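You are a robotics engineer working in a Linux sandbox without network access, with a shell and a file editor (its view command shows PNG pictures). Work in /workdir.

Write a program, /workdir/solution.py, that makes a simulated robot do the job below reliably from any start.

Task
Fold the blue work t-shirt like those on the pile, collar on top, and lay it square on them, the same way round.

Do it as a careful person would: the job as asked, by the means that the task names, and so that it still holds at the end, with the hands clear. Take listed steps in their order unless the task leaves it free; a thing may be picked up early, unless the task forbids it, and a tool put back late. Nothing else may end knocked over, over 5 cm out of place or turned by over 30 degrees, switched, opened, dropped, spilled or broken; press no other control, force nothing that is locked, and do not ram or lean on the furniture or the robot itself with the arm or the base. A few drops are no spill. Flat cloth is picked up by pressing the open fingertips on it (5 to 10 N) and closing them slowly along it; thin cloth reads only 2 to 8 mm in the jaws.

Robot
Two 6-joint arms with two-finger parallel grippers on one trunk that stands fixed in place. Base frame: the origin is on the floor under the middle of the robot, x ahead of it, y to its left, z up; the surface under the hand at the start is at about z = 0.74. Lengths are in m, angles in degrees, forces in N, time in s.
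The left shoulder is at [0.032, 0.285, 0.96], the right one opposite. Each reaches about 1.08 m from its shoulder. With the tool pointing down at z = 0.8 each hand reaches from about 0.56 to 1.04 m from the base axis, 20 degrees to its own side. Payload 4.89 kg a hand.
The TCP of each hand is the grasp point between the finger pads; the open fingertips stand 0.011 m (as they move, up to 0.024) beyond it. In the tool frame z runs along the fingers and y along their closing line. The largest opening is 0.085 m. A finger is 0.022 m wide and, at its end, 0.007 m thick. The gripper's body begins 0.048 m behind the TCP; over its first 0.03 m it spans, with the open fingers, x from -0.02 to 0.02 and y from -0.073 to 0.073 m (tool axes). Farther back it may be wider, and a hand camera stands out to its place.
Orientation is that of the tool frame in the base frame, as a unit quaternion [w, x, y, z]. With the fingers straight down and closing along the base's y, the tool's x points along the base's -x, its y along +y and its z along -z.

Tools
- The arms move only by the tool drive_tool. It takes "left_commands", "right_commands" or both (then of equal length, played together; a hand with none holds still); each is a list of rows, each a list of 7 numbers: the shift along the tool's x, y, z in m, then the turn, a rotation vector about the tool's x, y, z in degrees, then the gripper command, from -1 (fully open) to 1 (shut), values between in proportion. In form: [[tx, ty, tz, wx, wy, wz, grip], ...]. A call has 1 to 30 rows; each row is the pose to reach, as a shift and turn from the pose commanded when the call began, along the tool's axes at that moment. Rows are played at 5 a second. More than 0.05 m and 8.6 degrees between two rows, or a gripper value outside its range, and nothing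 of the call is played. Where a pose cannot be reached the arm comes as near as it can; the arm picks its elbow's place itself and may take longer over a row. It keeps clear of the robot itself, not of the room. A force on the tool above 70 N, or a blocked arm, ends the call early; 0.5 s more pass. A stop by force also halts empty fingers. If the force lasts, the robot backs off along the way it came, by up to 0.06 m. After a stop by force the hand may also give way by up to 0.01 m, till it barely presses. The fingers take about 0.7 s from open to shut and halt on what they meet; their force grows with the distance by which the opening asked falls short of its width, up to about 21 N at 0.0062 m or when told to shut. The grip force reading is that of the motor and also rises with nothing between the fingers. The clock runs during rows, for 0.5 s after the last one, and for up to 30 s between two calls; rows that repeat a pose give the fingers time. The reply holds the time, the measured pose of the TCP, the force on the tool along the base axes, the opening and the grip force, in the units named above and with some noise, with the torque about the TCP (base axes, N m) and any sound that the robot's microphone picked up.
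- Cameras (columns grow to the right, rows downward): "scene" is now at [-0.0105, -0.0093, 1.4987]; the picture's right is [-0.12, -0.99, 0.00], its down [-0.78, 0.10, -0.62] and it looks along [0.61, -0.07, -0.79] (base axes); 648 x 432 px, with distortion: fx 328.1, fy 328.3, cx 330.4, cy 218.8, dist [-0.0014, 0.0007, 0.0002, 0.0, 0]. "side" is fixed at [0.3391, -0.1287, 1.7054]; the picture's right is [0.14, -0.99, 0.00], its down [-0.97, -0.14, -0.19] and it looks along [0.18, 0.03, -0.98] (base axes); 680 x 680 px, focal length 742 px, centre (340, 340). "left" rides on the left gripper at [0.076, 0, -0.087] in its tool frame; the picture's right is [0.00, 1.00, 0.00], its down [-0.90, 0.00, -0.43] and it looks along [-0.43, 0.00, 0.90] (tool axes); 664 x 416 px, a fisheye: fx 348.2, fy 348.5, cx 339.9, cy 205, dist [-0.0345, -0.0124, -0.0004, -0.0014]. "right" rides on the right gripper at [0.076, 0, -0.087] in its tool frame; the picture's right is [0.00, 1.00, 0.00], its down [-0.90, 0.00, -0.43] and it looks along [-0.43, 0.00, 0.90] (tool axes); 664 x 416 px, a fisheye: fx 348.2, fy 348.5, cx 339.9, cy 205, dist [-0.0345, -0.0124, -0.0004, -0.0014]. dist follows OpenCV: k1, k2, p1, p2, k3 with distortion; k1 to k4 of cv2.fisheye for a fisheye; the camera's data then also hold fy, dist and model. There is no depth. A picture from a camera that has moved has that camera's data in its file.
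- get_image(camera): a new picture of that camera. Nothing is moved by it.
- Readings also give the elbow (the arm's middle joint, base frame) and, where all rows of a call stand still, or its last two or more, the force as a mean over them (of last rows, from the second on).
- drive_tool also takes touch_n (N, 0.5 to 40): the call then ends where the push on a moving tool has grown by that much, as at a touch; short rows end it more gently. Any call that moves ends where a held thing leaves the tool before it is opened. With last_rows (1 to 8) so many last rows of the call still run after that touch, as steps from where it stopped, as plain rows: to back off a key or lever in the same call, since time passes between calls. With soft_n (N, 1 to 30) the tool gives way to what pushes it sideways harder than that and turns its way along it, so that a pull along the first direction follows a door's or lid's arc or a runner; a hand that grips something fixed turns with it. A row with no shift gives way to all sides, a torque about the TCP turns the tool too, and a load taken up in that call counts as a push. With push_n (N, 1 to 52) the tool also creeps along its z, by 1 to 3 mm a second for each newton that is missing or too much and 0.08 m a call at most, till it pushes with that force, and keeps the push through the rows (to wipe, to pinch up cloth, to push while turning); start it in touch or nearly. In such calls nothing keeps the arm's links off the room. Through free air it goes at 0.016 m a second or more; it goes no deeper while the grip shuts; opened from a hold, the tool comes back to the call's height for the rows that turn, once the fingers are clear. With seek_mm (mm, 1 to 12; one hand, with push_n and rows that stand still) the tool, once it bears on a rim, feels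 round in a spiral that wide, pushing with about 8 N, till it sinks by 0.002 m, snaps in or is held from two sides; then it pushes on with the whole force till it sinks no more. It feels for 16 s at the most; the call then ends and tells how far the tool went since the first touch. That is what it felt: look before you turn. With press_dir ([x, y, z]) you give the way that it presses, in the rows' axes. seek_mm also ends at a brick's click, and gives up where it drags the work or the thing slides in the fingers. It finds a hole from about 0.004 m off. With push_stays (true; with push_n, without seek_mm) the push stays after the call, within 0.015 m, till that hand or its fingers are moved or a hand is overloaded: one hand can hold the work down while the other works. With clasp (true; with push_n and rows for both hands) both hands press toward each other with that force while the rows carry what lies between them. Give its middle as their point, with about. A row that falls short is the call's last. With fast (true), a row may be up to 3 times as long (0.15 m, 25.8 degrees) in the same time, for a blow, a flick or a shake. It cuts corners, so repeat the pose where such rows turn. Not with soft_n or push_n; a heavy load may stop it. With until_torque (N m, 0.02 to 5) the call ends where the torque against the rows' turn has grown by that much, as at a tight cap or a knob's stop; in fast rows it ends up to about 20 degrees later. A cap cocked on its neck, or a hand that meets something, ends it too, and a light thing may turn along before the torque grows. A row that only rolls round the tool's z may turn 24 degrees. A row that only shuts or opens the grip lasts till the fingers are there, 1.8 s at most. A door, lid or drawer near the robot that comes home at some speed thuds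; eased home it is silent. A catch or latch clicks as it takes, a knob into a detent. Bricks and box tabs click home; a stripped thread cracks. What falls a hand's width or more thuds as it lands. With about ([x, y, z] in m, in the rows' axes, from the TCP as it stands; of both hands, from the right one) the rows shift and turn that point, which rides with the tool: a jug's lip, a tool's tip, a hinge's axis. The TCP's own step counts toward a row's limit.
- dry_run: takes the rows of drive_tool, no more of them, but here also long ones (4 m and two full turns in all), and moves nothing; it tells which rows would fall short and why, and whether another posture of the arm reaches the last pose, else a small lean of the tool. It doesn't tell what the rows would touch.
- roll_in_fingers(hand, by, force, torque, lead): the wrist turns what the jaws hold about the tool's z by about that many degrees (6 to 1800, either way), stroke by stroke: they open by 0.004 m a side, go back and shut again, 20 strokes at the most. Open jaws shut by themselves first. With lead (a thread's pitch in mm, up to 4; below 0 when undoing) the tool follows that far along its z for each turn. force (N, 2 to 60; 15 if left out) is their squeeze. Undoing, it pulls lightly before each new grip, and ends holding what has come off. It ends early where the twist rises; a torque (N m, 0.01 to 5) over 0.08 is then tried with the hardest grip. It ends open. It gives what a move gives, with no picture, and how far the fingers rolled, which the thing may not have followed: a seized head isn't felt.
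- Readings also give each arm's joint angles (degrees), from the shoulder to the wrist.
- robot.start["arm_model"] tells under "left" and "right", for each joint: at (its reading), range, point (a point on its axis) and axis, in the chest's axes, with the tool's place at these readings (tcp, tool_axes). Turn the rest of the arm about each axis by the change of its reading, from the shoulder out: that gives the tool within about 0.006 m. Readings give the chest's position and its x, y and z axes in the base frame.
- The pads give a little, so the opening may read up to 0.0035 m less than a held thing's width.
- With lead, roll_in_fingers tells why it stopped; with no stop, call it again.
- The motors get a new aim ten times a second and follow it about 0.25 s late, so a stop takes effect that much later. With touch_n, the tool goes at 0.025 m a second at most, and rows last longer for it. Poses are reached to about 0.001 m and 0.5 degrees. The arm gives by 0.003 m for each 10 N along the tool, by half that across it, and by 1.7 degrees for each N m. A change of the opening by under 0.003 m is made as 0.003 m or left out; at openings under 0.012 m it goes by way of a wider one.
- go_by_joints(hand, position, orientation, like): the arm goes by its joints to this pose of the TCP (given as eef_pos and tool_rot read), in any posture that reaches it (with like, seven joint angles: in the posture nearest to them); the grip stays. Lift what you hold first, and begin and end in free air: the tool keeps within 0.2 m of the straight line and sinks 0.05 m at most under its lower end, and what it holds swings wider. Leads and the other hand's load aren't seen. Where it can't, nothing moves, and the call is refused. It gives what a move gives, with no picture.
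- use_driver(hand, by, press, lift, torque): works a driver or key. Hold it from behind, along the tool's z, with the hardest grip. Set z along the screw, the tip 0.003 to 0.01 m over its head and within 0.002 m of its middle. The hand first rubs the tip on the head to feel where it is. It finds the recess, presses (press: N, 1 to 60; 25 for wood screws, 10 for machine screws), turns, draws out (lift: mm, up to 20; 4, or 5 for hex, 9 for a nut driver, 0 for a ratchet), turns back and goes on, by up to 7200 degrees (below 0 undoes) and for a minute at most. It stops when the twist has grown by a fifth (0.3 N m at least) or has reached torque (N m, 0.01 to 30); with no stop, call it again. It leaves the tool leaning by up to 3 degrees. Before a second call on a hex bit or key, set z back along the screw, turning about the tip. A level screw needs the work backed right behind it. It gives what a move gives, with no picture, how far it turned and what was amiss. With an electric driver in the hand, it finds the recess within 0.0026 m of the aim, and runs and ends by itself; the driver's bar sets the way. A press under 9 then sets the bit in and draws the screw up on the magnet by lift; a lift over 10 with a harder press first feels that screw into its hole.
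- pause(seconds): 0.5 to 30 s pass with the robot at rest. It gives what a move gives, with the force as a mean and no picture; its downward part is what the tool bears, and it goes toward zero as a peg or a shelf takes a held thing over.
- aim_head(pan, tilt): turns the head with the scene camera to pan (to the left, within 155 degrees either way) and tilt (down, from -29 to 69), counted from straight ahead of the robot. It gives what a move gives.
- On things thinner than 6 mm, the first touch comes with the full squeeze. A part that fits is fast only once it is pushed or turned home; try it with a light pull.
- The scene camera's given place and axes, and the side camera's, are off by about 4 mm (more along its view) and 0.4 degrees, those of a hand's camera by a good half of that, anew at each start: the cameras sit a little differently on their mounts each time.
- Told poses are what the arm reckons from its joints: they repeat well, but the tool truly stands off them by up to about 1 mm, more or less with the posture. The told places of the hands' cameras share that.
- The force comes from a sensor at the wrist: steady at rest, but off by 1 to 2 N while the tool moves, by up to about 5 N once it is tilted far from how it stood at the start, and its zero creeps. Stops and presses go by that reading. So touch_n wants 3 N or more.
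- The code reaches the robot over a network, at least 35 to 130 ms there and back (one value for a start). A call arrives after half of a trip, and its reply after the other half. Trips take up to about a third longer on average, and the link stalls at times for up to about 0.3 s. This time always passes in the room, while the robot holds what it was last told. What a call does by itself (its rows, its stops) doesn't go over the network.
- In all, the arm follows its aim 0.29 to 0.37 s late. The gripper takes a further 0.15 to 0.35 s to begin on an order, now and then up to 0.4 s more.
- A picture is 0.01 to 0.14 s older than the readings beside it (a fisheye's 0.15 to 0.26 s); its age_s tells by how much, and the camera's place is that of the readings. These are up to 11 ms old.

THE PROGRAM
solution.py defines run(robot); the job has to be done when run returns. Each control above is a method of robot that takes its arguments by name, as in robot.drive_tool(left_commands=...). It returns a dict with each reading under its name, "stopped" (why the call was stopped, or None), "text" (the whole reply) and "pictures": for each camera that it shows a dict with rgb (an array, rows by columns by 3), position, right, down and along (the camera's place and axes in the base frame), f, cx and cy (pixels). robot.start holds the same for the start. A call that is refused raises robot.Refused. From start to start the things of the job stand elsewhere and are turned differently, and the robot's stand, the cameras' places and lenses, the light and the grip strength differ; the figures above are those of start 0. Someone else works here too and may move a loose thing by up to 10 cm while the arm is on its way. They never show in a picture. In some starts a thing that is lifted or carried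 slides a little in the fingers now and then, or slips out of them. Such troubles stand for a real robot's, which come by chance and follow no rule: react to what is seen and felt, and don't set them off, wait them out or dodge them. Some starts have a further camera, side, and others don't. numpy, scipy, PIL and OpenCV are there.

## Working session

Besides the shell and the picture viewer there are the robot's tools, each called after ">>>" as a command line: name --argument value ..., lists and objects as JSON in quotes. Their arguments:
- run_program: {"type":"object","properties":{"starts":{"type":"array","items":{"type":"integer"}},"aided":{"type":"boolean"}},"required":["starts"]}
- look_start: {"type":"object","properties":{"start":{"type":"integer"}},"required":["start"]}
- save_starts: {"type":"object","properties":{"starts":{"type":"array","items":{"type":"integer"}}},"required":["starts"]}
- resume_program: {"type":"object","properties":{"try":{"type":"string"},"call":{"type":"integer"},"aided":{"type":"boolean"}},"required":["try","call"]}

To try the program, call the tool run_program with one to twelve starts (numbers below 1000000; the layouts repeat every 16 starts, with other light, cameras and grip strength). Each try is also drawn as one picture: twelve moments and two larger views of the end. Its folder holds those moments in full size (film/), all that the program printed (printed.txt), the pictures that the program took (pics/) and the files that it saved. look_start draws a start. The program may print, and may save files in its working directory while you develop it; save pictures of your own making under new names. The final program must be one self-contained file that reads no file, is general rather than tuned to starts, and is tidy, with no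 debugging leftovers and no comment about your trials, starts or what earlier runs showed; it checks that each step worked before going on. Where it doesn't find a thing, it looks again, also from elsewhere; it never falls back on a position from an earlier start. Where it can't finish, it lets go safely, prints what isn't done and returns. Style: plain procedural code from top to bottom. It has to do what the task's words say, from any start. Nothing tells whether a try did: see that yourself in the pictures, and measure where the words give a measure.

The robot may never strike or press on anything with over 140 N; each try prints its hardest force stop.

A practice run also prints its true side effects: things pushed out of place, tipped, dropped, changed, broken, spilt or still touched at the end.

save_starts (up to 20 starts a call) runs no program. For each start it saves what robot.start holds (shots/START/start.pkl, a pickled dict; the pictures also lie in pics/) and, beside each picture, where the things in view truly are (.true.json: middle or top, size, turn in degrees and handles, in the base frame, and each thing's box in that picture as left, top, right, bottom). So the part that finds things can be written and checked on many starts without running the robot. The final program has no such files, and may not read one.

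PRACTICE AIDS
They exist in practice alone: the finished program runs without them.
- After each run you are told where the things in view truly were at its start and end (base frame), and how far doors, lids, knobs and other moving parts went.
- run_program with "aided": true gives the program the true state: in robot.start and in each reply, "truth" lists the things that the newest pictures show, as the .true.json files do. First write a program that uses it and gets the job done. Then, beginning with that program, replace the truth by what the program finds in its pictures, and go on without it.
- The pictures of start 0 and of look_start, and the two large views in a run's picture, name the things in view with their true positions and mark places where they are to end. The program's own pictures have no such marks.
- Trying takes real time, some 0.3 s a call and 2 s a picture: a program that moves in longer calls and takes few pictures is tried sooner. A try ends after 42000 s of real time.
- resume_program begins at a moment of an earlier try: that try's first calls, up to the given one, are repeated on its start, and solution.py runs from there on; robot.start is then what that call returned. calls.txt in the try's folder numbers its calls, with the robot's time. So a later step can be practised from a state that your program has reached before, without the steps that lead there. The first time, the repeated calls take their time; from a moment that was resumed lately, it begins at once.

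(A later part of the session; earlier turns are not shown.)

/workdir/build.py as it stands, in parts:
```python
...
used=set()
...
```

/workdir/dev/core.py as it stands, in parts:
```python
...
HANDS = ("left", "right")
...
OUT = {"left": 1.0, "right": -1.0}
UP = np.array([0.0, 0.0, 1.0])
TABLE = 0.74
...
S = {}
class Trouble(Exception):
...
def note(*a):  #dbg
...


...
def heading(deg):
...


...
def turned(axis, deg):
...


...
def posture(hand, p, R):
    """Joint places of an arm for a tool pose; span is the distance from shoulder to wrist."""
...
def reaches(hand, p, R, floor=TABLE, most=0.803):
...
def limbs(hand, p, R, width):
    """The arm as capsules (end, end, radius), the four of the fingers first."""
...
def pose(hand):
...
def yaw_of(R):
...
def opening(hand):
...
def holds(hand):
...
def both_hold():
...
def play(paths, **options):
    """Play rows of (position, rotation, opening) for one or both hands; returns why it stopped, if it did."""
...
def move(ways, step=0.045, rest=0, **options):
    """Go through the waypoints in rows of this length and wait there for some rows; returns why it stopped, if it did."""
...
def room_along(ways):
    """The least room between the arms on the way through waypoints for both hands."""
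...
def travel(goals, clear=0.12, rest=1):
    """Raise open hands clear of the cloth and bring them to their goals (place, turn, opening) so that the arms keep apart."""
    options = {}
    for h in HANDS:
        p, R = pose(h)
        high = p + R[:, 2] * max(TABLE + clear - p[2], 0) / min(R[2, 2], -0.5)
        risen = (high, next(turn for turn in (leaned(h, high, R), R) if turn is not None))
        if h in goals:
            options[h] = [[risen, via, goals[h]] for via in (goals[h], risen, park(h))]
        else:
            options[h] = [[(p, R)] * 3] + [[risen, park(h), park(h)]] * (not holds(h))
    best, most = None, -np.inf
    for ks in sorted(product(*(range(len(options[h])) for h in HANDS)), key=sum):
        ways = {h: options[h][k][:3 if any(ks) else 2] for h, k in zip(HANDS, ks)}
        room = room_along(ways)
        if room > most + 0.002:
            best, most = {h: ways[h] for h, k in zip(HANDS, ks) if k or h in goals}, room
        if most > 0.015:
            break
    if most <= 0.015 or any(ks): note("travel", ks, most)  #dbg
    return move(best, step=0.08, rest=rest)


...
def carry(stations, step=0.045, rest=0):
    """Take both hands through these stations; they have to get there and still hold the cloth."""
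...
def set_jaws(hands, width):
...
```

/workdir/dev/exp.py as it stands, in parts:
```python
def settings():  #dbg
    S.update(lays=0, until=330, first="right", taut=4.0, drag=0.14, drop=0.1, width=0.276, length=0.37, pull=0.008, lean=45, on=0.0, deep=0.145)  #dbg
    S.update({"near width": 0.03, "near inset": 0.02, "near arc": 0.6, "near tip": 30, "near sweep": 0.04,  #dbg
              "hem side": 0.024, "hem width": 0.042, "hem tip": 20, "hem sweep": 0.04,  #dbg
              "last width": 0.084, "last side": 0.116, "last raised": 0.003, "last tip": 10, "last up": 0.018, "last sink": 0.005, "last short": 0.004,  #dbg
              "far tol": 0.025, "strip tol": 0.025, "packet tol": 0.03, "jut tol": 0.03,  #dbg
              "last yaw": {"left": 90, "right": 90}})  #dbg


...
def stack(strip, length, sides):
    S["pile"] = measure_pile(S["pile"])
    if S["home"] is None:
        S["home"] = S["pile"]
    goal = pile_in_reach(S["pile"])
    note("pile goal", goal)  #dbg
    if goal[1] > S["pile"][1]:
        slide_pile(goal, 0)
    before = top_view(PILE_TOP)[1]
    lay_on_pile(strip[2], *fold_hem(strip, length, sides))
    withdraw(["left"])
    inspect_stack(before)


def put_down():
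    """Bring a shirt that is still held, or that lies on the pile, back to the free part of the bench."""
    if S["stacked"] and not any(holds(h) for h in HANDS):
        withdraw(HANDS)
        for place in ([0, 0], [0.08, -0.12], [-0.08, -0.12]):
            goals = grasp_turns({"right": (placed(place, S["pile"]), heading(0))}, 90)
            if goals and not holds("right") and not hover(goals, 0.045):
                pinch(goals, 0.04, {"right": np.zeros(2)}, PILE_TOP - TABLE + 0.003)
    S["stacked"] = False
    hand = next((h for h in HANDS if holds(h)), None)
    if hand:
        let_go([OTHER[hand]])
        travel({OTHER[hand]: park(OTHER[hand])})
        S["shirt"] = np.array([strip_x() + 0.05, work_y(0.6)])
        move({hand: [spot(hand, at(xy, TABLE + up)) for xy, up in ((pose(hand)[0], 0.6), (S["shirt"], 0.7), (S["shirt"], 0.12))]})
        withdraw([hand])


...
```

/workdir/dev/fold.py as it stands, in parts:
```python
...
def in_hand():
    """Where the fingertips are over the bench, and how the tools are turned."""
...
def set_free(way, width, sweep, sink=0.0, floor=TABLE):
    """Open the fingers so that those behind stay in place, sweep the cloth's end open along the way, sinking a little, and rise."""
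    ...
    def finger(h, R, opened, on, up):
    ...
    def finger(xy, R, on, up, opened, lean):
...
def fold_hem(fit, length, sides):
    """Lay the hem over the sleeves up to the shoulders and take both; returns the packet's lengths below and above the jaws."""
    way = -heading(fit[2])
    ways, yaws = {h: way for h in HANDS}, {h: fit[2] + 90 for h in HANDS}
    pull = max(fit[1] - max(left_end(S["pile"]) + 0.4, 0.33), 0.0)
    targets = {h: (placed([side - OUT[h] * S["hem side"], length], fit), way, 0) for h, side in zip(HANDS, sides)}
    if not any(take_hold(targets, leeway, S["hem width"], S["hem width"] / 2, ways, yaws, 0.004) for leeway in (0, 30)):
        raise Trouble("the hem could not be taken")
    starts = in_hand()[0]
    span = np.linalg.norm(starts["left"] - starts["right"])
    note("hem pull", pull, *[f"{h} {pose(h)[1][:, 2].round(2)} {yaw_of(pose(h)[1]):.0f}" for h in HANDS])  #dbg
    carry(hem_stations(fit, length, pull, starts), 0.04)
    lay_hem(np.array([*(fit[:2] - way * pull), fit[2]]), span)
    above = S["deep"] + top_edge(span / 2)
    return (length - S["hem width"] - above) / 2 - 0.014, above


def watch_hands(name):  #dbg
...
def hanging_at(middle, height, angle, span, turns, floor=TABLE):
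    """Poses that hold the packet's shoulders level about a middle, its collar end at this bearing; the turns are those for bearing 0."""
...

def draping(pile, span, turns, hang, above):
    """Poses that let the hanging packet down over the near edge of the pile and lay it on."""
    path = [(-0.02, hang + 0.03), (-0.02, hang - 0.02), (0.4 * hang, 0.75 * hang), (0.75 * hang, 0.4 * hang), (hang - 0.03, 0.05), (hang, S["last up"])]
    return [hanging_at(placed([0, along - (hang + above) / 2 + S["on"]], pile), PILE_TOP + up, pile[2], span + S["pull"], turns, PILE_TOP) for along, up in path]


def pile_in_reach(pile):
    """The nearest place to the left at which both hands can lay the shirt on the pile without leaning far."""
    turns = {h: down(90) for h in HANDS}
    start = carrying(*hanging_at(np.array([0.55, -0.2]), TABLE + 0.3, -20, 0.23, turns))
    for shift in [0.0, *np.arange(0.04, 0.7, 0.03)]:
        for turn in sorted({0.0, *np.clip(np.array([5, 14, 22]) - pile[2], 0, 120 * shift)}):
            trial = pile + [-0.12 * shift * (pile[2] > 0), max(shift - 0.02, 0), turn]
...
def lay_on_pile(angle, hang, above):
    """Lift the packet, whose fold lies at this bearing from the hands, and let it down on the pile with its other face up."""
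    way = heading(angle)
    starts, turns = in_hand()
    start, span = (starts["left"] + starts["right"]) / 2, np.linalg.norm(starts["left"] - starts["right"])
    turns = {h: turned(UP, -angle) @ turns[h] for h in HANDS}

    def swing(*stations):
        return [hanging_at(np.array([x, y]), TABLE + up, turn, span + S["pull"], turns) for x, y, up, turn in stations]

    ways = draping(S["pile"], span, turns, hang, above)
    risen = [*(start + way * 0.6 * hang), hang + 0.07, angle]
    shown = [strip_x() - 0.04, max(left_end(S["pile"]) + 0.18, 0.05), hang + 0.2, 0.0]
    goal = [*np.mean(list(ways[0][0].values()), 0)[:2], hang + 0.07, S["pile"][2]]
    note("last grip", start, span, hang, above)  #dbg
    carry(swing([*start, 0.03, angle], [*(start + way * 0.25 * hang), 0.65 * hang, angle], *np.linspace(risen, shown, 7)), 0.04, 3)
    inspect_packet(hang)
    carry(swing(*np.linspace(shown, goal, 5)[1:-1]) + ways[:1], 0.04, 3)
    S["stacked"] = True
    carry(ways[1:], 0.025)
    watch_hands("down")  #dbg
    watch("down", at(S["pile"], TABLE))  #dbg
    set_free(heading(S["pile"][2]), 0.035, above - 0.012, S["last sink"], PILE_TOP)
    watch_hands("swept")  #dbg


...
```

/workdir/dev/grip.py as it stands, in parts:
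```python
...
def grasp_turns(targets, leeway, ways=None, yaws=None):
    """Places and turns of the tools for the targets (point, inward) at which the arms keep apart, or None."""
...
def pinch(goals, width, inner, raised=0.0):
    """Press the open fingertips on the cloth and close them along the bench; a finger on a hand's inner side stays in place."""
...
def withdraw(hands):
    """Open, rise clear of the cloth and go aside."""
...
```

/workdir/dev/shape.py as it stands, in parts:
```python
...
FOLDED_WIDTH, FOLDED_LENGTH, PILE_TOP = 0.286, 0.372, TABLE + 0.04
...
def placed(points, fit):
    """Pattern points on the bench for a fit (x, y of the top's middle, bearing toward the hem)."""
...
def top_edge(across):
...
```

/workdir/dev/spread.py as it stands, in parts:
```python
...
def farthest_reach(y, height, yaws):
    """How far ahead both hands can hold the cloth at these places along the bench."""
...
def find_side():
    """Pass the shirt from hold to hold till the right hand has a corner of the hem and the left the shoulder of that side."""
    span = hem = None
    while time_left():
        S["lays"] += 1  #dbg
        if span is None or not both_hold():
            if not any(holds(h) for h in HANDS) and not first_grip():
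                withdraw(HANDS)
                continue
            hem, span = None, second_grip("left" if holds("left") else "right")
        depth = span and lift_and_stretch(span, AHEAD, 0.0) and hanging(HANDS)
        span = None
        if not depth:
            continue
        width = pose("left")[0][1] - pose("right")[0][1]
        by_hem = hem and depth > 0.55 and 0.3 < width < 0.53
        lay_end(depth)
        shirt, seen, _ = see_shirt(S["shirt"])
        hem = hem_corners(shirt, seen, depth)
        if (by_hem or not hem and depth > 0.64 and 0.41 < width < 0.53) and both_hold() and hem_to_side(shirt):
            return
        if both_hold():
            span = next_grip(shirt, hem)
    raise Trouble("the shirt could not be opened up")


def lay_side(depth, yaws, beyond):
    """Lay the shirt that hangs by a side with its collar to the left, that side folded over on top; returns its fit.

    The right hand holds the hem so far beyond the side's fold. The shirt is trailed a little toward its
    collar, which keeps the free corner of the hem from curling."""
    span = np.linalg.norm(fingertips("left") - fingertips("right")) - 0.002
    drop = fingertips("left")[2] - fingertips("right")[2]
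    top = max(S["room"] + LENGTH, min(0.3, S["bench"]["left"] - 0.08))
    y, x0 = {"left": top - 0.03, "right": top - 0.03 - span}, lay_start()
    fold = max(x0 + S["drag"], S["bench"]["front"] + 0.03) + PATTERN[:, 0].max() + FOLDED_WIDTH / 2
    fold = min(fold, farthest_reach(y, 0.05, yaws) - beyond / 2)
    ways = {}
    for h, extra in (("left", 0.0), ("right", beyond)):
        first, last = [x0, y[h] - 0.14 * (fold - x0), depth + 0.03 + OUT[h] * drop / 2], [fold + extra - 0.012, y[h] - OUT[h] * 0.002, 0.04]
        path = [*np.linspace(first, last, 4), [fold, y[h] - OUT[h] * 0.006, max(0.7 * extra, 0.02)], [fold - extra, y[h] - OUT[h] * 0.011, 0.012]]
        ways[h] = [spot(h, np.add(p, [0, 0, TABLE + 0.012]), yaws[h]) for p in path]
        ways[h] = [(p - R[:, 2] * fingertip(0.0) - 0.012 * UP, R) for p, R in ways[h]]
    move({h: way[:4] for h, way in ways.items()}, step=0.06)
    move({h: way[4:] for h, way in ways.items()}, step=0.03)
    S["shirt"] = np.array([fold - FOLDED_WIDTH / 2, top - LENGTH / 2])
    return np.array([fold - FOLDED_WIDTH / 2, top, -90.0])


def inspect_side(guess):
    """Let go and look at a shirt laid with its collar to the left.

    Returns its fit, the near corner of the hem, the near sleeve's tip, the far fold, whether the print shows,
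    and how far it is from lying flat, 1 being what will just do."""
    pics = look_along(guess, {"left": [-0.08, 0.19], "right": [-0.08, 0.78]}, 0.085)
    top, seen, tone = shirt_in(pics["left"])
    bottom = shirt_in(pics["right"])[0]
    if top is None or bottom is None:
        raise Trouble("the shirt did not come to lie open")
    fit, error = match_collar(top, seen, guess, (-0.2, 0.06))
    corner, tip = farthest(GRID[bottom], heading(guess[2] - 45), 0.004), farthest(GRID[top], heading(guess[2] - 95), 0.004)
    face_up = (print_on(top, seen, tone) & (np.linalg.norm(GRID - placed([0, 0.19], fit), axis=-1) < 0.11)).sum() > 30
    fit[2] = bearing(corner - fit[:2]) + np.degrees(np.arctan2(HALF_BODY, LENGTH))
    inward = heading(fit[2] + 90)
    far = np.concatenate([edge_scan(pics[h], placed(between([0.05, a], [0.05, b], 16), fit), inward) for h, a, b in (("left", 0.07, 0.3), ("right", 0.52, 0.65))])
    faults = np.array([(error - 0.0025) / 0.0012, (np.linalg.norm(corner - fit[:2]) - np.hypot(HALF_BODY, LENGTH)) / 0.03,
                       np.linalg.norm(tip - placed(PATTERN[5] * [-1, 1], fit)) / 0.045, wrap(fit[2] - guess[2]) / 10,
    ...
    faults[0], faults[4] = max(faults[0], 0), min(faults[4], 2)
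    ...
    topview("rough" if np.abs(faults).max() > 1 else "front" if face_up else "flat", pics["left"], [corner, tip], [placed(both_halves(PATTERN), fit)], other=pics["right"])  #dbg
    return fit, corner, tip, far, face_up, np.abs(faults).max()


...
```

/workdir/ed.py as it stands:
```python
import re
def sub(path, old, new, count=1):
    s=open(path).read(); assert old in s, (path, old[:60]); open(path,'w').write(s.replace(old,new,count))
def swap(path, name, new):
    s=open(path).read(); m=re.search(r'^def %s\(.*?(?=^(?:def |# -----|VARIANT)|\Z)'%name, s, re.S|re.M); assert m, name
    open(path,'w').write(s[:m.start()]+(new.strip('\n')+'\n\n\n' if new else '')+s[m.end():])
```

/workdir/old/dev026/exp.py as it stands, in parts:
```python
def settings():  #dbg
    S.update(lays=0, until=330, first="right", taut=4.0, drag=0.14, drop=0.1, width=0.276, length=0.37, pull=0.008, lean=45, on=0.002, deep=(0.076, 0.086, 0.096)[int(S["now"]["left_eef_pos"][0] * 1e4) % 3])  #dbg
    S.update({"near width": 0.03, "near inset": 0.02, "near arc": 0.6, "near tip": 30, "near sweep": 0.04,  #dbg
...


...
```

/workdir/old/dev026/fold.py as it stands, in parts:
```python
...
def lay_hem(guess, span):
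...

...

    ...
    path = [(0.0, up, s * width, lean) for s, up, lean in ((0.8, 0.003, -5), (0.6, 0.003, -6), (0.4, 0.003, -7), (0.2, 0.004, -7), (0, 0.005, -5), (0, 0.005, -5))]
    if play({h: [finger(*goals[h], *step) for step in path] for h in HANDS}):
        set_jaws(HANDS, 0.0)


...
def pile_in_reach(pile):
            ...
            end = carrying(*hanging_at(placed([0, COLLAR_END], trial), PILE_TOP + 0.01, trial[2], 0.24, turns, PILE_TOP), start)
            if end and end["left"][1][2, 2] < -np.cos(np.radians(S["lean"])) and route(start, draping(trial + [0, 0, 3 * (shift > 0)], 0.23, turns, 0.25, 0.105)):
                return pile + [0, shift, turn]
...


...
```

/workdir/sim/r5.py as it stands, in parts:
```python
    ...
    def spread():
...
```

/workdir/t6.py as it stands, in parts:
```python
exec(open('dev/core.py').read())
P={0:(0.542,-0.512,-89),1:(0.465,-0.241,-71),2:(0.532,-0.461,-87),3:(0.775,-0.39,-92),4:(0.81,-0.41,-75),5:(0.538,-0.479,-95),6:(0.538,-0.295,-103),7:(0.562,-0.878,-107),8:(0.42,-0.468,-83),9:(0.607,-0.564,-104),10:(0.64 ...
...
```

View /workdir/v/m0.png

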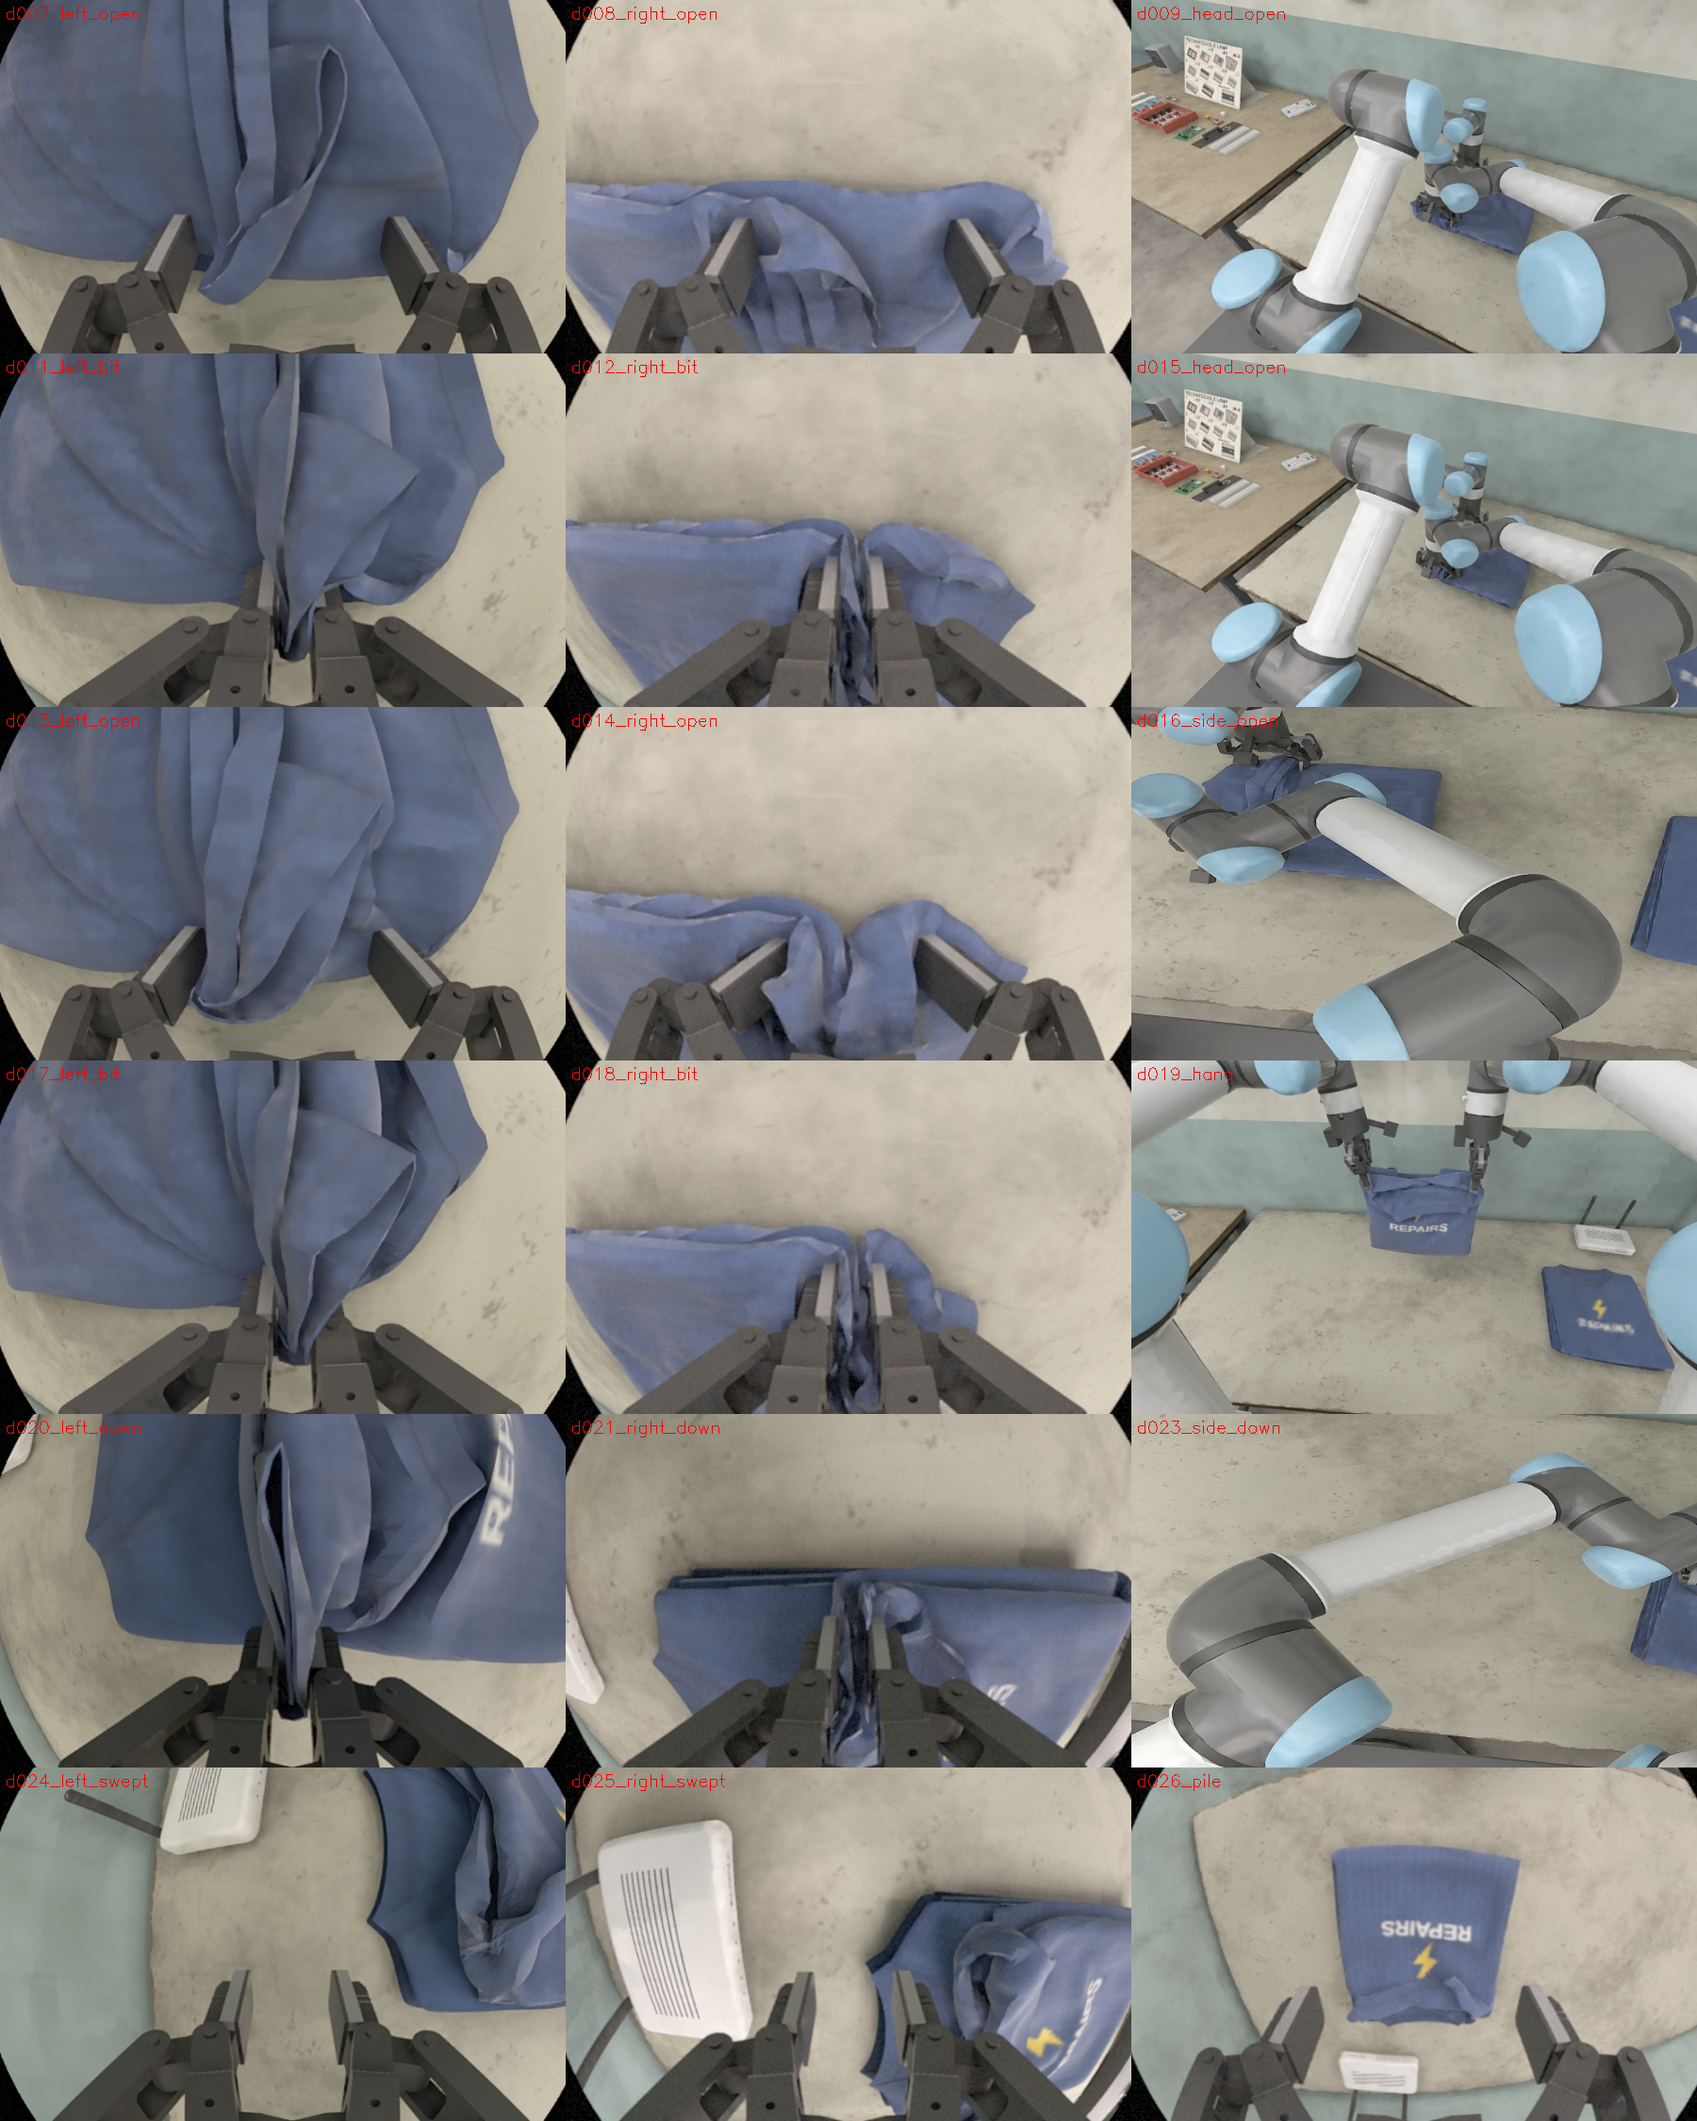

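```bash
cd /workdir && cp old/dev026/fold.py old/dev026/exp.py dev/ && cat > /tmp/e.py <<'E'
from ed import sub, swap
sub('dev/fold.py','''    if play({h: [finger(*goals[h], *step) for step in path] for h in HANDS}):
        set_jaws(HANDS, 0.0)
''','''    if play({h: [finger(*goals[h], *step) for step in path] for h in HANDS}) or max(opening(h) for h in HANDS) > 0.016:
        set_jaws(HANDS, 0.0)
    if not all(0.006 < opening(h) < 0.02 for h in HANDS):
        raise Trouble("the shoulders could not be taken")
''')
sub('dev/exp.py','''on=0.002, deep=(0.076, 0.086, 0.096)[int(S["now"]["left_eef_pos"][0] * 1e4) % 3])''','on=-0.004, deep=0.094, bite=0.028, lift=0.14)')
sub('dev/exp.py','"hem width": 0.042','"hem width": 0.036')
sub('dev/fold.py','''    return (length - S["hem width"] - above) / 2 - 0.014, above
''','''    return (length - S["hem width"] - above) / 2 - 0.014, above - 0.023
''')
swap('dev/fold.py','draping','''def draping(pile, span, turns, hang, above):
    """Poses that let the hanging packet down on the pile, its fold as far out over the near edge as the packet is too short."""
    path = [(-0.012, hang + 0.03), (-0.012, hang - 0.02), (0.4 * hang, 0.75 * hang), (0.75 * hang, 0.4 * hang), (hang - 0.03, 0.05), (hang, S["last up"])]
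    start = hang + above - 1.5 * FOLDED_LENGTH - 0.008 + S["on"]
    return [hanging_at(placed([0, start + along], pile), PILE_TOP + up, pile[2], span + S["pull"], turns, PILE_TOP) for along, up in path]


def shoulder_grasps(pile, along, span):
    """Places and turns for pinching the shoulders where they lie so far along the pile, or None."""
    back = {h: -heading(pile[2]) for h in HANDS}
    return grasp_turns({h: (placed([OUT[h] * span / 2, along], pile), back[h]) for h in HANDS}, 15, back, {h: pile[2] + 90 for h in HANDS})
''')
sub('dev/fold.py','0.23, turns, 0.25, 0.105)','0.23, turns, 0.25, 0.09)')
sub('dev/fold.py','''    set_free(heading(S["pile"][2]), 0.035, above - 0.012, S["last sink"], PILE_TOP)
    watch_hands("swept")  #dbg
''','''    way = heading(S["pile"][2])
    edge = (np.mean(list(in_hand()[0].values()), 0) - S["pile"][:2]) @ way + S["deep"] - 0.01
    set_free(way, 0.035, above + 0.011, S["last sink"], PILE_TOP)
    watch_hands("swept")  #dbg
    return edge, span


def draw_out(edge, span):
    """Take the shoulders alone and draw them on to the pile's end; the hem stays below, so the fold rolls up to the near edge."""
    pile, way, width = S["pile"], heading(S["pile"][2]), 0.045
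    goals = shoulder_grasps(pile, edge - S["bite"] + width / 2, span)
    if not goals:
        raise Trouble("a place is out of reach")
    note("draw", edge, *[f"{h} {goals[h][1][:, 2].round(2)} {yaw_of(goals[h][1]):.0f}" for h in HANDS])  #dbg
    for lower in (0.001, 0.003):
        if not both_hold():
            pinch({h: goals[h] for h in HANDS if not holds(h)}, width, {h: -way for h in HANDS}, PILE_TOP - TABLE - lower)
    if not both_hold():
        raise Trouble("the shoulders could not be taken")
    watch_hands("again")  #dbg
    turns = {h: turned(UP, -pile[2]) @ pose(h)[1] for h in HANDS}
    start, end = edge - S["bite"], FOLDED_LENGTH / 2 - top_edge(span / 2) - S["bite"] + S["on"] + 0.004
    path = [(start, 0.03), (start - 0.03, S["lift"]), (end - 0.02, S["lift"]), (end, 0.06), (end, 0.01)]
    stations = [hanging_at(placed([0, along], pile), PILE_TOP + up, pile[2], span + S["pull"], turns, PILE_TOP) for along, up in path]
    carry(stations[:3], 0.03)  #dbg
    watch_hands("lifted")  #dbg
    stations = stations[3:]  #dbg
    carry(stations, 0.03)
    watch_hands("drawn")  #dbg
    set_free(way, 0.03, S["bite"] + 0.01, 0.002, PILE_TOP)
    watch_hands("done")  #dbg
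''')
sub('dev/exp.py','    lay_on_pile(strip[2], *fold_hem(strip, length, sides))','    draw_out(*lay_on_pile(strip[2], *fold_hem(strip, length, sides)))')
E
PYTHONPATH=. python3 /tmp/e.py && python3 build.py core shape survey grip spread fold exp res; export OMP_NUM_THREADS=1 OPENBLAS_NUM_THREADS=1; cd sim; cat r5.py | head -50; (python3 r5.py 0 1 2 3 4 5 6 7 > /tmp/a.txt 2>&1 &  python3 r5.py 8 9 10 11 12 13 14 15 > /tmp/b.txt 2>&1; wait); cat /tmp/a.txt /tmp/b.txt | cut -c1-200 | tail -70
```

```text
unused: ['TIME_LIMIT']
from bot import *
import traceback
def one(seed):
    G,b,S=prepare(seed,**{**params(14),"mu_self":0.5}); t0=time.time(); G['print']=lambda *a,**k:k and print(*a,**k)
    def spread():
        G['withdraw'](G['HANDS']); top=max(S['room']+0.675,min(0.3,S['bench']['left']-0.08)); S['until']=0
        S.update({'strip tol':1,'jut tol':1})
        if len(sys.argv)>1 and '=' in sys.argv[1]: S.update(eval(sys.argv[1].replace('=',':')))
        c=b.c; a,d=c.U[:,0].copy(),c.U[:,1]; z=np.full(len(a),T+0.0013); h=0.14; a=-a
        m=a>h; z[m]+=0.003; a[m]=2*h-a[m]
        x=max(G['lay_start']()+0.14,S['bench']['front']+0.03)+0.372; c.X[:,0]=x+a; c.X[:,1]=top-d; c.X[:,2]=z; c.V[:]=0; c.still=0; b.idle(1); S['shirt']=np.array([x,top-0.3])
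        r=G['inspect_side'](np.array([x,top,-90.]))
        return r[0],r[1],r[2],G['edge_line'](r[3],np.array([0,-1.]))
    G['spread_out']=spread
    fc=G['find_collar']; k=[0]
    def collar():
        try: fc()
        except G['Trouble']: pass
        k[0]+=1; return np.array([0,0.17])
    G['find_collar']=collar
    for n in ('inspect_strip','lay_on_pile',): hook(G,n,before=lambda *a,n=n:b.snap(n,size=0.75,px=200))
    try: G['run'](b)
    except Exception: b.warn.insert(0,traceback.format_exc()[-150:])
    tr=[l[:75].strip() for l in open('log.txt') if l.startswith(('TROUBLE','sweep 0','no grasp','travel','packet')) and not l.startswith('sweep 0.04 ')]
    b.snap('end',b.pile[:2],0.75,200); b.film+=b.film[-1:]*3; return b.film[:3],f'{seed} t={b.t:.0f} real={time.time()-t0:.0f} {b.warn[:2]} {tr}'
batch(one,[int(a) for a in sys.argv[1:] if '=' not in a],-9)
0 t=71 real=50 ['clearance -0.000 [0.73 0.25 0.77] [0.49 0.26 0.86] run>goes_well>put_down>travel>move>play'] ['TROUBLE the shoulders could not be taken', 'travel (0, 2) -0.0']
1 t=71 real=53 ['clearance 0.001 [0.73 0.27 0.77] [0.5  0.27 0.86] run>goes_well>put_down>travel>move>play'] ['TROUBLE the shoulders could not be taken', 'travel (0, 2) 0.001']
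2 t=71 real=47 ['clearance 0.001 [0.73 0.24 0.77] [0.5  0.25 0.86] run>goes_well>put_down>travel>move>play'] ['TROUBLE the shoulders could not be taken', 'travel (0, 2) 0.001']
3 t=94 real=46 ['clearance -0.032 [0.84 0.25 0.77] [0.59 0.25 0.86] run>goes_well>put_down>travel>move>play', 'clearance -0.010 [0.84 0.25 0.77] [0.57 0.18 0.88] run>goes_well>put_down>travel>move>pla
4 t=92 real=55 ['clearance -0.001 [0.8  0.25 0.77] [0.56 0.25 0.81] run>goes_well>put_down>travel>move>play', 'clearance -0.039 [0.8  0.25 0.77] [0.56 0.25 0.86] run>goes_well>put_down>travel>move>pla
5 t=72 real=53 ['clearance -0.001 [0.73 0.24 0.77] [0.5  0.25 0.86] run>goes_well>put_down>travel>move>play'] ['TROUBLE the shoulders could not be taken', 'travel (0, 2) -0.001']
6 t=71 real=44 ['clearance -0.000 [0.73 0.24 0.77] [0.49 0.25 0.86] run>goes_well>put_down>travel>move>play'] ['TROUBLE the shoulders could not be taken', 'travel (0, 2) -0.0']
7 t=100 real=52 [] ["no grasp {'left': (array([ 0.73551591, -0.29625185]), array([-0.01490927,", 'TROUBLE the shoulders could not be taken']
8 t=94 real=73 ['clearance -0.002 [0.73 0.24 0.77] [0.5  0.25 0.86] run>goes_well>put_down>travel>move>play'] ['TROUBLE the shoulders could not be taken', 'travel (0, 2) -0.002']
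9 t=95 real=64 ['clearance -0.002 [0.74 0.24 0.77] [0.5  0.25 0.86] run>goes_well>put_down>travel>move>play'] ['TROUBLE the shoulders could not be taken', 'travel (0, 2) -0.002']
10 t=71 real=48 ['clearance -0.002 [0.73 0.24 0.77] [0.5  0.25 0.86] run>goes_well>put_down>travel>move>play'] ['TROUBLE the shoulders could not be taken', 'travel (0, 2) -0.002']
11 t=71 real=52 ['clearance -0.004 [0.74 0.25 0.77] [0.5  0.25 0.86] run>goes_well>put_down>travel>move>play'] ['TROUBLE the shoulders could not be taken', 'travel (0, 2) -0.004']
12 t=93 real=64 [] ['TROUBLE the shoulders could not be taken']
13 t=71 real=51 ['clearance 0.001 [0.73 0.24 0.77] [0.5  0.25 0.86] run>goes_well>put_down>travel>move>play'] ['TROUBLE the shoulders could not be taken', 'travel (0, 2) 0.001']
14 t=95 real=38 ['clearance -0.003 [0.74 0.24 0.77] [0.51 0.25 0.86] run>goes_well>put_down>travel>move>play'] ['TROUBLE the shoulders could not be taken', 'travel (0, 2) -0.003']
15 t=70 real=35 [] ['TROUBLE the shoulders could not be taken']
```

```bash
cd /workdir && cat > /tmp/e.py <<'E'
from ed import sub, swap
sub('dev/fold.py','0.006 < opening(h) < 0.02','S["least"] < opening(h) < 0.02')
sub('dev/fold.py','ways, yaws, 0.004)','ways, yaws, S["least"] - 0.002)')
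sub('dev/exp.py','bite=0.028,','bite=0.028, least=0.006,')
sub('sim/r5.py',"'jut tol':1}","'jut tol':1,'least':0.002}")
sub('dev/exp.py','''    hand = next((h for h in HANDS if holds(h)), None)
    if hand:
''','''    hand = next((h for h in HANDS[::-1] if holds(h)), None)
    if hand and pose("left")[0][1] < pose("right")[0][1] + 0.12:
        withdraw(HANDS)
    elif hand:
''')
sub('dev/core.py','''    return move(best, step=0.08, rest=rest)''','''    if most < min(0.002, room_along({h: [pose(h)] for h in HANDS}) - 0.002):
        raise Trouble("the arms are in each other's way")
    return move(best, step=0.08, rest=rest)''')
swap('dev/core.py','reaches','''def reaches(hand, p, R, floor=TABLE):
    """Whether an arm can take a pose with its hand above the floor and its links above the pile and clear of the walls."""
    a = posture(hand, p, R)
    if not (0.175 <= a["span"] <= 0.803 and abs(a["roll"]) < 168):
        return False
    bench = S["bench"]
    for k, (*ends, radius) in enumerate(limbs(hand, p, R, 0.045)[4:10]):
        for end in ends:
            if (end[2] - radius < (floor + 0.006 if k < 3 else PILE_TOP + 0.02) or end[0] + radius > bench.get("back", 9) - 0.02
                    or end[1] - radius < bench.get("right", -9) or np.hypot(end[0], end[1]) - radius < 0.08):
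                return False
    return True
''')
sub('dev/spread.py','farthest_reach(y, 0.05, yaws)','farthest_reach(y, 0.035, yaws)')
sub('dev/spread.py','not hem and depth > 0.64 and 0.41 < width < 0.53','not hem and depth > 0.66 and 0.39 < width < 0.53')
sub('dev/spread.py','''    return fit, corner, tip, far, face_up, np.abs(faults).max()''','''    return fit, corner, tip, far, face_up, np.abs(faults).max()''')
E
PYTHONPATH=. python3 /tmp/e.py && python3 build.py core shape survey grip spread fold exp res; export OMP_NUM_THREADS=1 OPENBLAS_NUM_THREADS=1; cd sim; (python3 r5.py 0 1 2 3 4 5 6 7 > /tmp/a.txt 2>&1 &  python3 r5.py 8 9 10 11 12 13 14 15 > /tmp/b.txt 2>&1; wait); cat /tmp/a.txt /tmp/b.txt | cut -c1-300 | tail -70; ls; ls /tmp/*/log.txt 2>/dev/null | head -3
```

```text
unused: ['TIME_LIMIT']
0 t=99 real=79 [] ['packet -0.136 0.146 hang 0.251 [0.214, 0.21, 0.206, 0.202, 0.2, 0.198, 0.19', 'sweep 0.101 left [-0.08 -0.34 -0.94] [ 0.23 -0.5  -0.84] right [-0.09 -0.', 'sweep 0.038 left [ 0.01 -0.64 -0.77] [ 0.12 -0.76 -0.63] right [-0.17 -0.']
1 t=99 real=79 [] ['packet -0.144 0.13 hang 0.247 [0.168, 0.17, 0.172, 0.174, 0.176, 0.178, 0.1', 'sweep 0.101 left [ 0.03 -0.35 -0.94] [ 0.03 -0.35 -0.94] right [-0.08 -0.03', 'sweep 0.038 left [-0.16 -0.06 -0.98] [-0.16 -0.06 -0.98] right [-0.16 -0.06']
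2 t=98 real=67 [] ['packet -0.134 0.136 hang 0.248 [0.17, 0.168, 0.17, 0.166, 0.168, 0.168, 0.1', 'sweep 0.101 left [-0.06 -0.35 -0.94] [-0.06 -0.35 -0.94] right [-0.09 -0.', 'sweep 0.038 left [ 0.02 -0.34 -0.94] [ 0.18 -0.33 -0.93] right [-0.17 -0.01']
3 t=123 real=69 [] ['packet -0.13 0.148 hang 0.249 [0.19, 0.192, 0.19, 0.192, 0.196, 0.196, 0.19', 'sweep 0.101 left [ 0.1  -0.17 -0.98] [ 0.43 -0.31 -0.85] right [-0.1   0.17', 'sweep 0.038 left [ 0.19 -0.63 -0.75] [ 0.44 -0.61 -0.66] right [-0.  0. -1.']
4 t=120 real=78 [] ['packet -0.144 0.14 hang 0.246 [0.206, 0.204, 0.212, 0.214, 0.216, 0.218, 0.', 'sweep 0.101 left [ 0.05 -0.35 -0.94] [ 0.25 -0.44 -0.86] right [-0.08 -0.03', 'sweep 0.038 left [ 0.12 -0.65 -0.75] [ 0.27 -0.72 -0.64] right [ 0.  0. -1.']
5 t=101 real=85 [] ['packet -0.138 0.144 hang 0.248 [0.176, 0.182, 0.18, 0.182, 0.184, 0.186, 0.', 'sweep 0.101 left [-0.11 -0.33 -0.94] [ 0.03 -0.5  -0.86] right [-0.09  0.01', 'TROUBLE the shoulders could not be taken']
6 t=99 real=84 [] ['packet -0.146 0.128 hang 0.247 [0.182, 0.18, 0.18, 0.178, 0.176, 0.18, 0.17', 'sweep 0.101 left [-0.16 -0.31 -0.94] [-0.16 -0.31 -0.94] right [-0.08  0.02', 'sweep 0.038 left [-0. -0. -1.] [ 0.17 -0.04 -0.98] right [-0.17  0.04 -0.98']
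7 t=126 real=92 [] ["no grasp {'left': (array([ 0.73551591, -0.29625185]), array([-0.01490927,", 'packet -0.13 0.138 hang 0.247 [0.202, 0.2, 0.202, 0.202, 0.196, 0.194, 0.18', 'sweep 0.101 left [-0.05 -0.35 -0.94] [ 0.26 -0.48 -0.84] right [-0.09 -0.01', 'sweep 0.038 left [ 0.07 -0.76 -0.64] [ 0.29 
8 t=122 real=96 [] ['packet -0.134 0.136 hang 0.247 [0.188, 0.19, 0.192, 0.19, 0.188, 0.19, 0.18', 'sweep 0.101 left [-0.04 -0.35 -0.94] [-0.04 -0.35 -0.94] right [-0.09 -0.01', 'sweep 0.038 left [-0.17 -0.02 -0.98] [-0.17 -0.02 -0.98] right [-0.17 -0.02']
9 t=112 real=81 [] ['packet -0.136 0.138 hang 0.247 [0.178, 0.176, 0.178, 0.176, 0.174, 0.176, 0', 'sweep 0.101 left [-0.08 -0.34 -0.94] [ 0.08 -0.5  -0.86] right [-0.09 -0.', 'TROUBLE the shoulders could not be taken']
10 t=99 real=65 [] ['packet -0.138 0.14 hang 0.248 [0.196, 0.194, 0.194, 0.19, 0.19, 0.188, 0.18', 'sweep 0.101 left [-0.14 -0.32 -0.94] [ 0.02 -0.35 -0.94] right [-0.09  0.02', 'sweep 0.038 left [-0.06 -0.34 -0.94] [ 0.06 -0.52 -0.85] right [-0.17  0.03']
11 t=99 real=70 [] ['packet -0.144 0.136 hang 0.247 [0.182, 0.184, 0.184, 0.186, 0.184, 0.184, 0', 'sweep 0.101 left [ 0.02 -0.35 -0.94] [ 0.18 -0.3  -0.94] right [-0.08 -0.03', 'sweep 0.038 left [ 0.   -0.52 -0.85] [ 0.15 -0.48 -0.87] right [-0.17 -0.05']
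12 t=122 real=101 [] ['packet -0.134 0.136 hang 0.246 [0.08, 0.092, 0.098, 0.106, 0.116, 0.12, 0.1', 'sweep 0.102 left [ 0.02 -0.35 -0.94] [ 0.21 -0.46 -0.86] right [-0.08 -0.02', 'TROUBLE the shoulders could not be taken']
13 t=99 real=78 [] ['packet -0.138 0.146 hang 0.248 [0.188, 0.19, 0.188, 0.19, 0.192, 0.198, 0.2', 'sweep 0.101 left [-0.   -0.35 -0.94] [-0.   -0.35 -0.94] right [-0.08 -0.02', 'sweep 0.038 left [-0.08 -0.37 -0.93] [ 0.08 -0.33 -0.94] right [-0.17 -0.04']
14 t=123 real=82 [] ['packet -0.138 0.126 hang 0.247 [0.194, 0.188, 0.184, 0.182, 0.176, 0.172, 0', 'sweep 0.101 left [ 0.02 -0.35 -0.94] [ 0.07 -0.5  -0.86] right [-0.08 -0.03', 'sweep 0.038 left [ 0.14 -0.48 -0.87] [ 0.19 -0.62 -0.77] right [-0.17 -0.05']
15 t=98 real=70 [] ['packet -0.134 0.142 hang 0.246 [0.154, 0.164, 0.17, 0.176, 0.182, 0.188, 0.', 'sweep 0.102 left [-0.04 -0.19 -0.98] [-0.04 -0.19 -0.98] right [-0.08 -0.02', 'sweep 0.038 left [-0.13 -0.21 -0.97] [ 0.04 -0.17 -0.98] right [-0.17 -0.04']
bot.py
c1.py
c2.py
cloth.py
e1.py
e2.py
e3.py
e4.py
e5.py
e6.py
ex.py
jit.py
r1.py
r2.py
r3.py
r4.py
r5.py
rig.py
/tmp/mock0/log.txt
/tmp/mock1/log.txt
/tmp/mock10/log.txt
```

>>> resume_program --try "021_start5" --call 102 --aided true

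```text
start 5: the program ran to its end; ended at 235 s after 52 calls; force stops 0; side effects: none; picture: runs/028_start5/film.png
truly, at the start (base frame, m): blue work t-shirt middle [0.486, 0.077, 0.781], its own corners (two of the hem, then the upper outer ends) [[0.345, 0.098, 0.742], [0.483, 0.095, 0.741], [0.414, -0.013, 0.743], [0.405, 0.144, 0.741]], the middle of its top edge [0.626, 0.091, 0.749], 13% lying open; folded blue work t-shirt middle [0.538, -0.479, 0.769], turned -95.0 degrees; folded blue work t-shirt middle [0.554, -0.482, 0.749], turned -98.0 degrees
truly, at the end (base frame, m): blue work t-shirt middle [0.488, -0.463, 0.792], its own corners (two of the hem, then the upper outer ends) [[0.625, -0.447, 0.79], [0.599, -0.549, 0.792], [0.511, -0.414, 0.788], [0.582, -0.505, 0.788]], the middle of its top edge [0.661, -0.494, 0.781], 28% lying open; folded blue work t-shirt middle [0.538, -0.479, 0.769], turned -95.0 degrees; folded blue work t-shirt middle [0.554, -0.482, 0.749], turned -98.0 degrees
Trouble: the cloth was lost on the way
```

```bash
cd /workdir; ls runs/028_start5/d* | xargs -n1 basename | tr '\n' ' '; grep -v "pic " runs/028_start5/log.txt | sed -n '/hem pull/,$p' | cut -c1-200 | uniq -f 2; python3 final.py 028 5
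```

```text
d001_strip.png d002_pile.png d003_left_look.png d004_right_look.png d005_left_look.png d006_right_look.png d007_left_open.png d008_right_open.png d009_hang.png d010_left_down.png d011_right_down.png d012_head_down.png d013_side_down.png d014_left_swept.png d015_right_swept.png d016_left_again.png d017_right_again.png d018_head_end.png d019_side_end.png hem pull 0.124 left [ 0.18 -0.01 -0.98] -1 right [ 0.35 -0.01 -0.94] -0
t=188.0 n=22 real=62 | l [0.751 0.154 0.838] F[-0.6, -0.3, -0.3] w=0.0048 | r [0.511 0.148 0.837] F[1.3, -0.4, 0.4] w=0.0037
   truth left [[0.688, 0.141, 0.836], [0.563, 0.144, 0.827], [0.697, 0.201, 0.767], [0.579, 0.229, 0.745]] [0.623, 0.346, 0.742] 0.32 0.841
shoulders [0.754, 0.342] [0.519, 0.341] guess [0.631, 0.31]
t=190.1 n=6 real=25 | l [0.756 0.23  0.81 ] F[0.7, -0.1, 0.5] w=0.0048 | r [0.52  0.231 0.808] F[1.1, 0.2, 0.6] w=0.0037
   truth left [[0.692, 0.212, 0.8], [0.572, 0.232, 0.797], [0.701, 0.208, 0.756], [0.579, 0.23, 0.745]] [0.623, 0.346, 0.742] 0.28 0.81
shoulders [0.752, 0.342] [0.519, 0.339] guess [0.637, 0.341]
t=191.6 n=3 real=18 | l [0.755 0.244 0.782] F[0.2, -0.7, 3.0] w=0.0048 | r [0.518 0.245 0.781] F[2.1, -0.8, 3.6] w=0.0037
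t=192.8 n=1 real=16 | l [0.755 0.244 0.781] F[-0.3, 0.4, 1.1] w=0.0156 | r [0.518 0.245 0.78 ] F[1.8, 0.5, 1.7] w=0.0156
t=195.3 n=9 real=29 | l [0.754 0.288 0.756] F[-2.3, -0.6, 7.2] w=0.0851 | r [0.519 0.29  0.755] F[-0.5, -0.6, 9.7] w=0.0851
torques [-0.19, -0.11, -0.06] [-0.26, -0.03, -0.04] [-0.172, -0.072, -0.982] [-0.0, -0.07, -0.998]
   truth left [[0.685, 0.257, 0.788], [0.564, 0.286, 0.768], [0.701, 0.21, 0.754], [0.579, 0.228, 0.744]] [0.62, 0.343, 0.742] 0.28 0.79
t=198.8 n=6 real=52 | l [0.755 0.248 0.772] F[-2.0, 0.9, 11.1] w=0.0103 | r [0.52  0.249 0.771] F[0.7, -2.0, 14.2] w=0.0087
last grip [0.635, 0.247] 0.231 0.25 0.091
t=205.4 n=27 real=102 | l [0.572 0.172 1.209] F[-0.3, -1.0, -0.8] w=0.0092 | r [ 0.574 -0.072  1.206] F[0.2, 1.9, -0.6] w=0.0076
   truth scene [[0.596, 0.107, 1.225], [0.589, -0.021, 1.206], [0.575, 0.116, 1.116], [0.57, 0.0, 1.139]] [0.55, 0.03, 1.18] 0.06 1.229
packet -0.126 0.148 hang 0.25 [0.234, 0.25, 0.256, 0.26, 0.262, 0.264, 0.264, 0.258, 0.254]
t=211.4 n=19 real=60 | l [ 0.314 -0.337  1.082] F[-0.4, -0.7, -0.3] w=0.0092 | r [ 0.293 -0.581  1.088] F[0.1, 2.1, -0.1] w=0.0076
t=216.2 n=18 real=75 | l [ 0.57  -0.361  0.825] F[-2.8, -0.1, 2.8] w=0.0097 | r [ 0.554 -0.603  0.824] F[-1.9, 1.8, 2.5] w=0.008
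   truth left [[0.591, -0.425, 0.844], [0.576, -0.555, 0.822], [0.51, -0.414, 0.788], [0.519, -0.529, 0.789]] [0.538, -0.501, 0.808] 0.23 0.847
   truth right [[0.591, -0.425, 0.843], [0.576, -0.555, 0.821], [0.51, -0.414, 0.788], [0.519, -0.529, 0.789]] [0.538, -0.501, 0.808] 0.23 0.846
   truth scene [[0.592, -0.425, 0.843], [0.577, -0.554, 0.821], [0.51, -0.414, 0.789], [0.519, -0.529, 0.789]] [0.538, -0.5, 0.808] 0.23 0.846
sweep 0.102 left [ 0.06 -0.19 -0.98] [ 0.36 -0.38 -0.85] right [-0.09  0.01 -1.  ] [-0.09  0.01 -1.  ]
t=221.9 n=15 real=50 | l [ 0.684 -0.367  0.876] F[0.7, 1.0, -0.4] w=0.0347 | r [ 0.674 -0.614  0.874] F[0.0, 0.1, 0.3] w=0.0347
   truth left [[0.625, -0.447, 0.788], [0.597, -0.55, 0.796], [0.511, -0.415, 0.789], [0.525, -0.529, 0.795]] [0.637, -0.512, 0.781] 0.27 0.817
draw 0.106 left [-0.06 -0.64 -0.77] 85 right [ 0.  0. -1.] 85
t=224.2 n=7 real=14 | l [ 0.652 -0.362  0.808] F[-1.7, 0.9, 11.1] w=0.0453 | r [ 0.631 -0.607  0.805] F[-1.1, -0.1, 14.5] w=0.0455
t=226.5 n=5 real=36 | l [ 0.631 -0.358  0.809] F[0.6, 3.2, 17.5] w=0.0028 | r [ 0.611 -0.604  0.805] F[6.1, -1.3, 13.8] w=0.0023
   truth left [[0.624, -0.447, 0.788], [0.597, -0.551, 0.794], [0.512, -0.414, 0.789], [0.525, -0.528, 0.795]] [0.64, -0.509, 0.781] 0.27 0.809
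t=229.4 n=9 real=37 | l [ 0.669 -0.359  0.928] F[-1.4, 0.5, -1.1] w=0.0028 | r [ 0.65  -0.611  0.937] F[-0.2, 0.1, 0.3] w=0.0
TROUBLE the cloth was lost on the way
t=231.5 n=1 real=18 | l [ 0.669 -0.359  0.927] F[-1.2, 0.8, -0.5] w=0.0449 | r [ 0.65  -0.612  0.936] F[-0.3, -0.1, 0.2] w=0.0449
t=235.0 n=14 real=2 | l [0.419 0.619 1.052] F[-0.1, 0.4, 0.7] w=0.0449 | r [ 0.42  -0.401  1.05 ] F[-0.7, 0.0, 0.3] w=0.0449
   truth scene [[0.625, -0.447, 0.79], [0.599, -0.549, 0.792], [0.511, -0.414, 0.788], [0.582, -0.505, 0.788]] [0.661, -0.494, 0.781] 0.28 0.837
5 corners [[-120, -209], [156, -186], [-124, 92], [142, 138]] neck [-4, 124] H [39, 84] [-64, 67] S [62, -33] [-22, 46] c [12, -51] top 0.058 0.28
```

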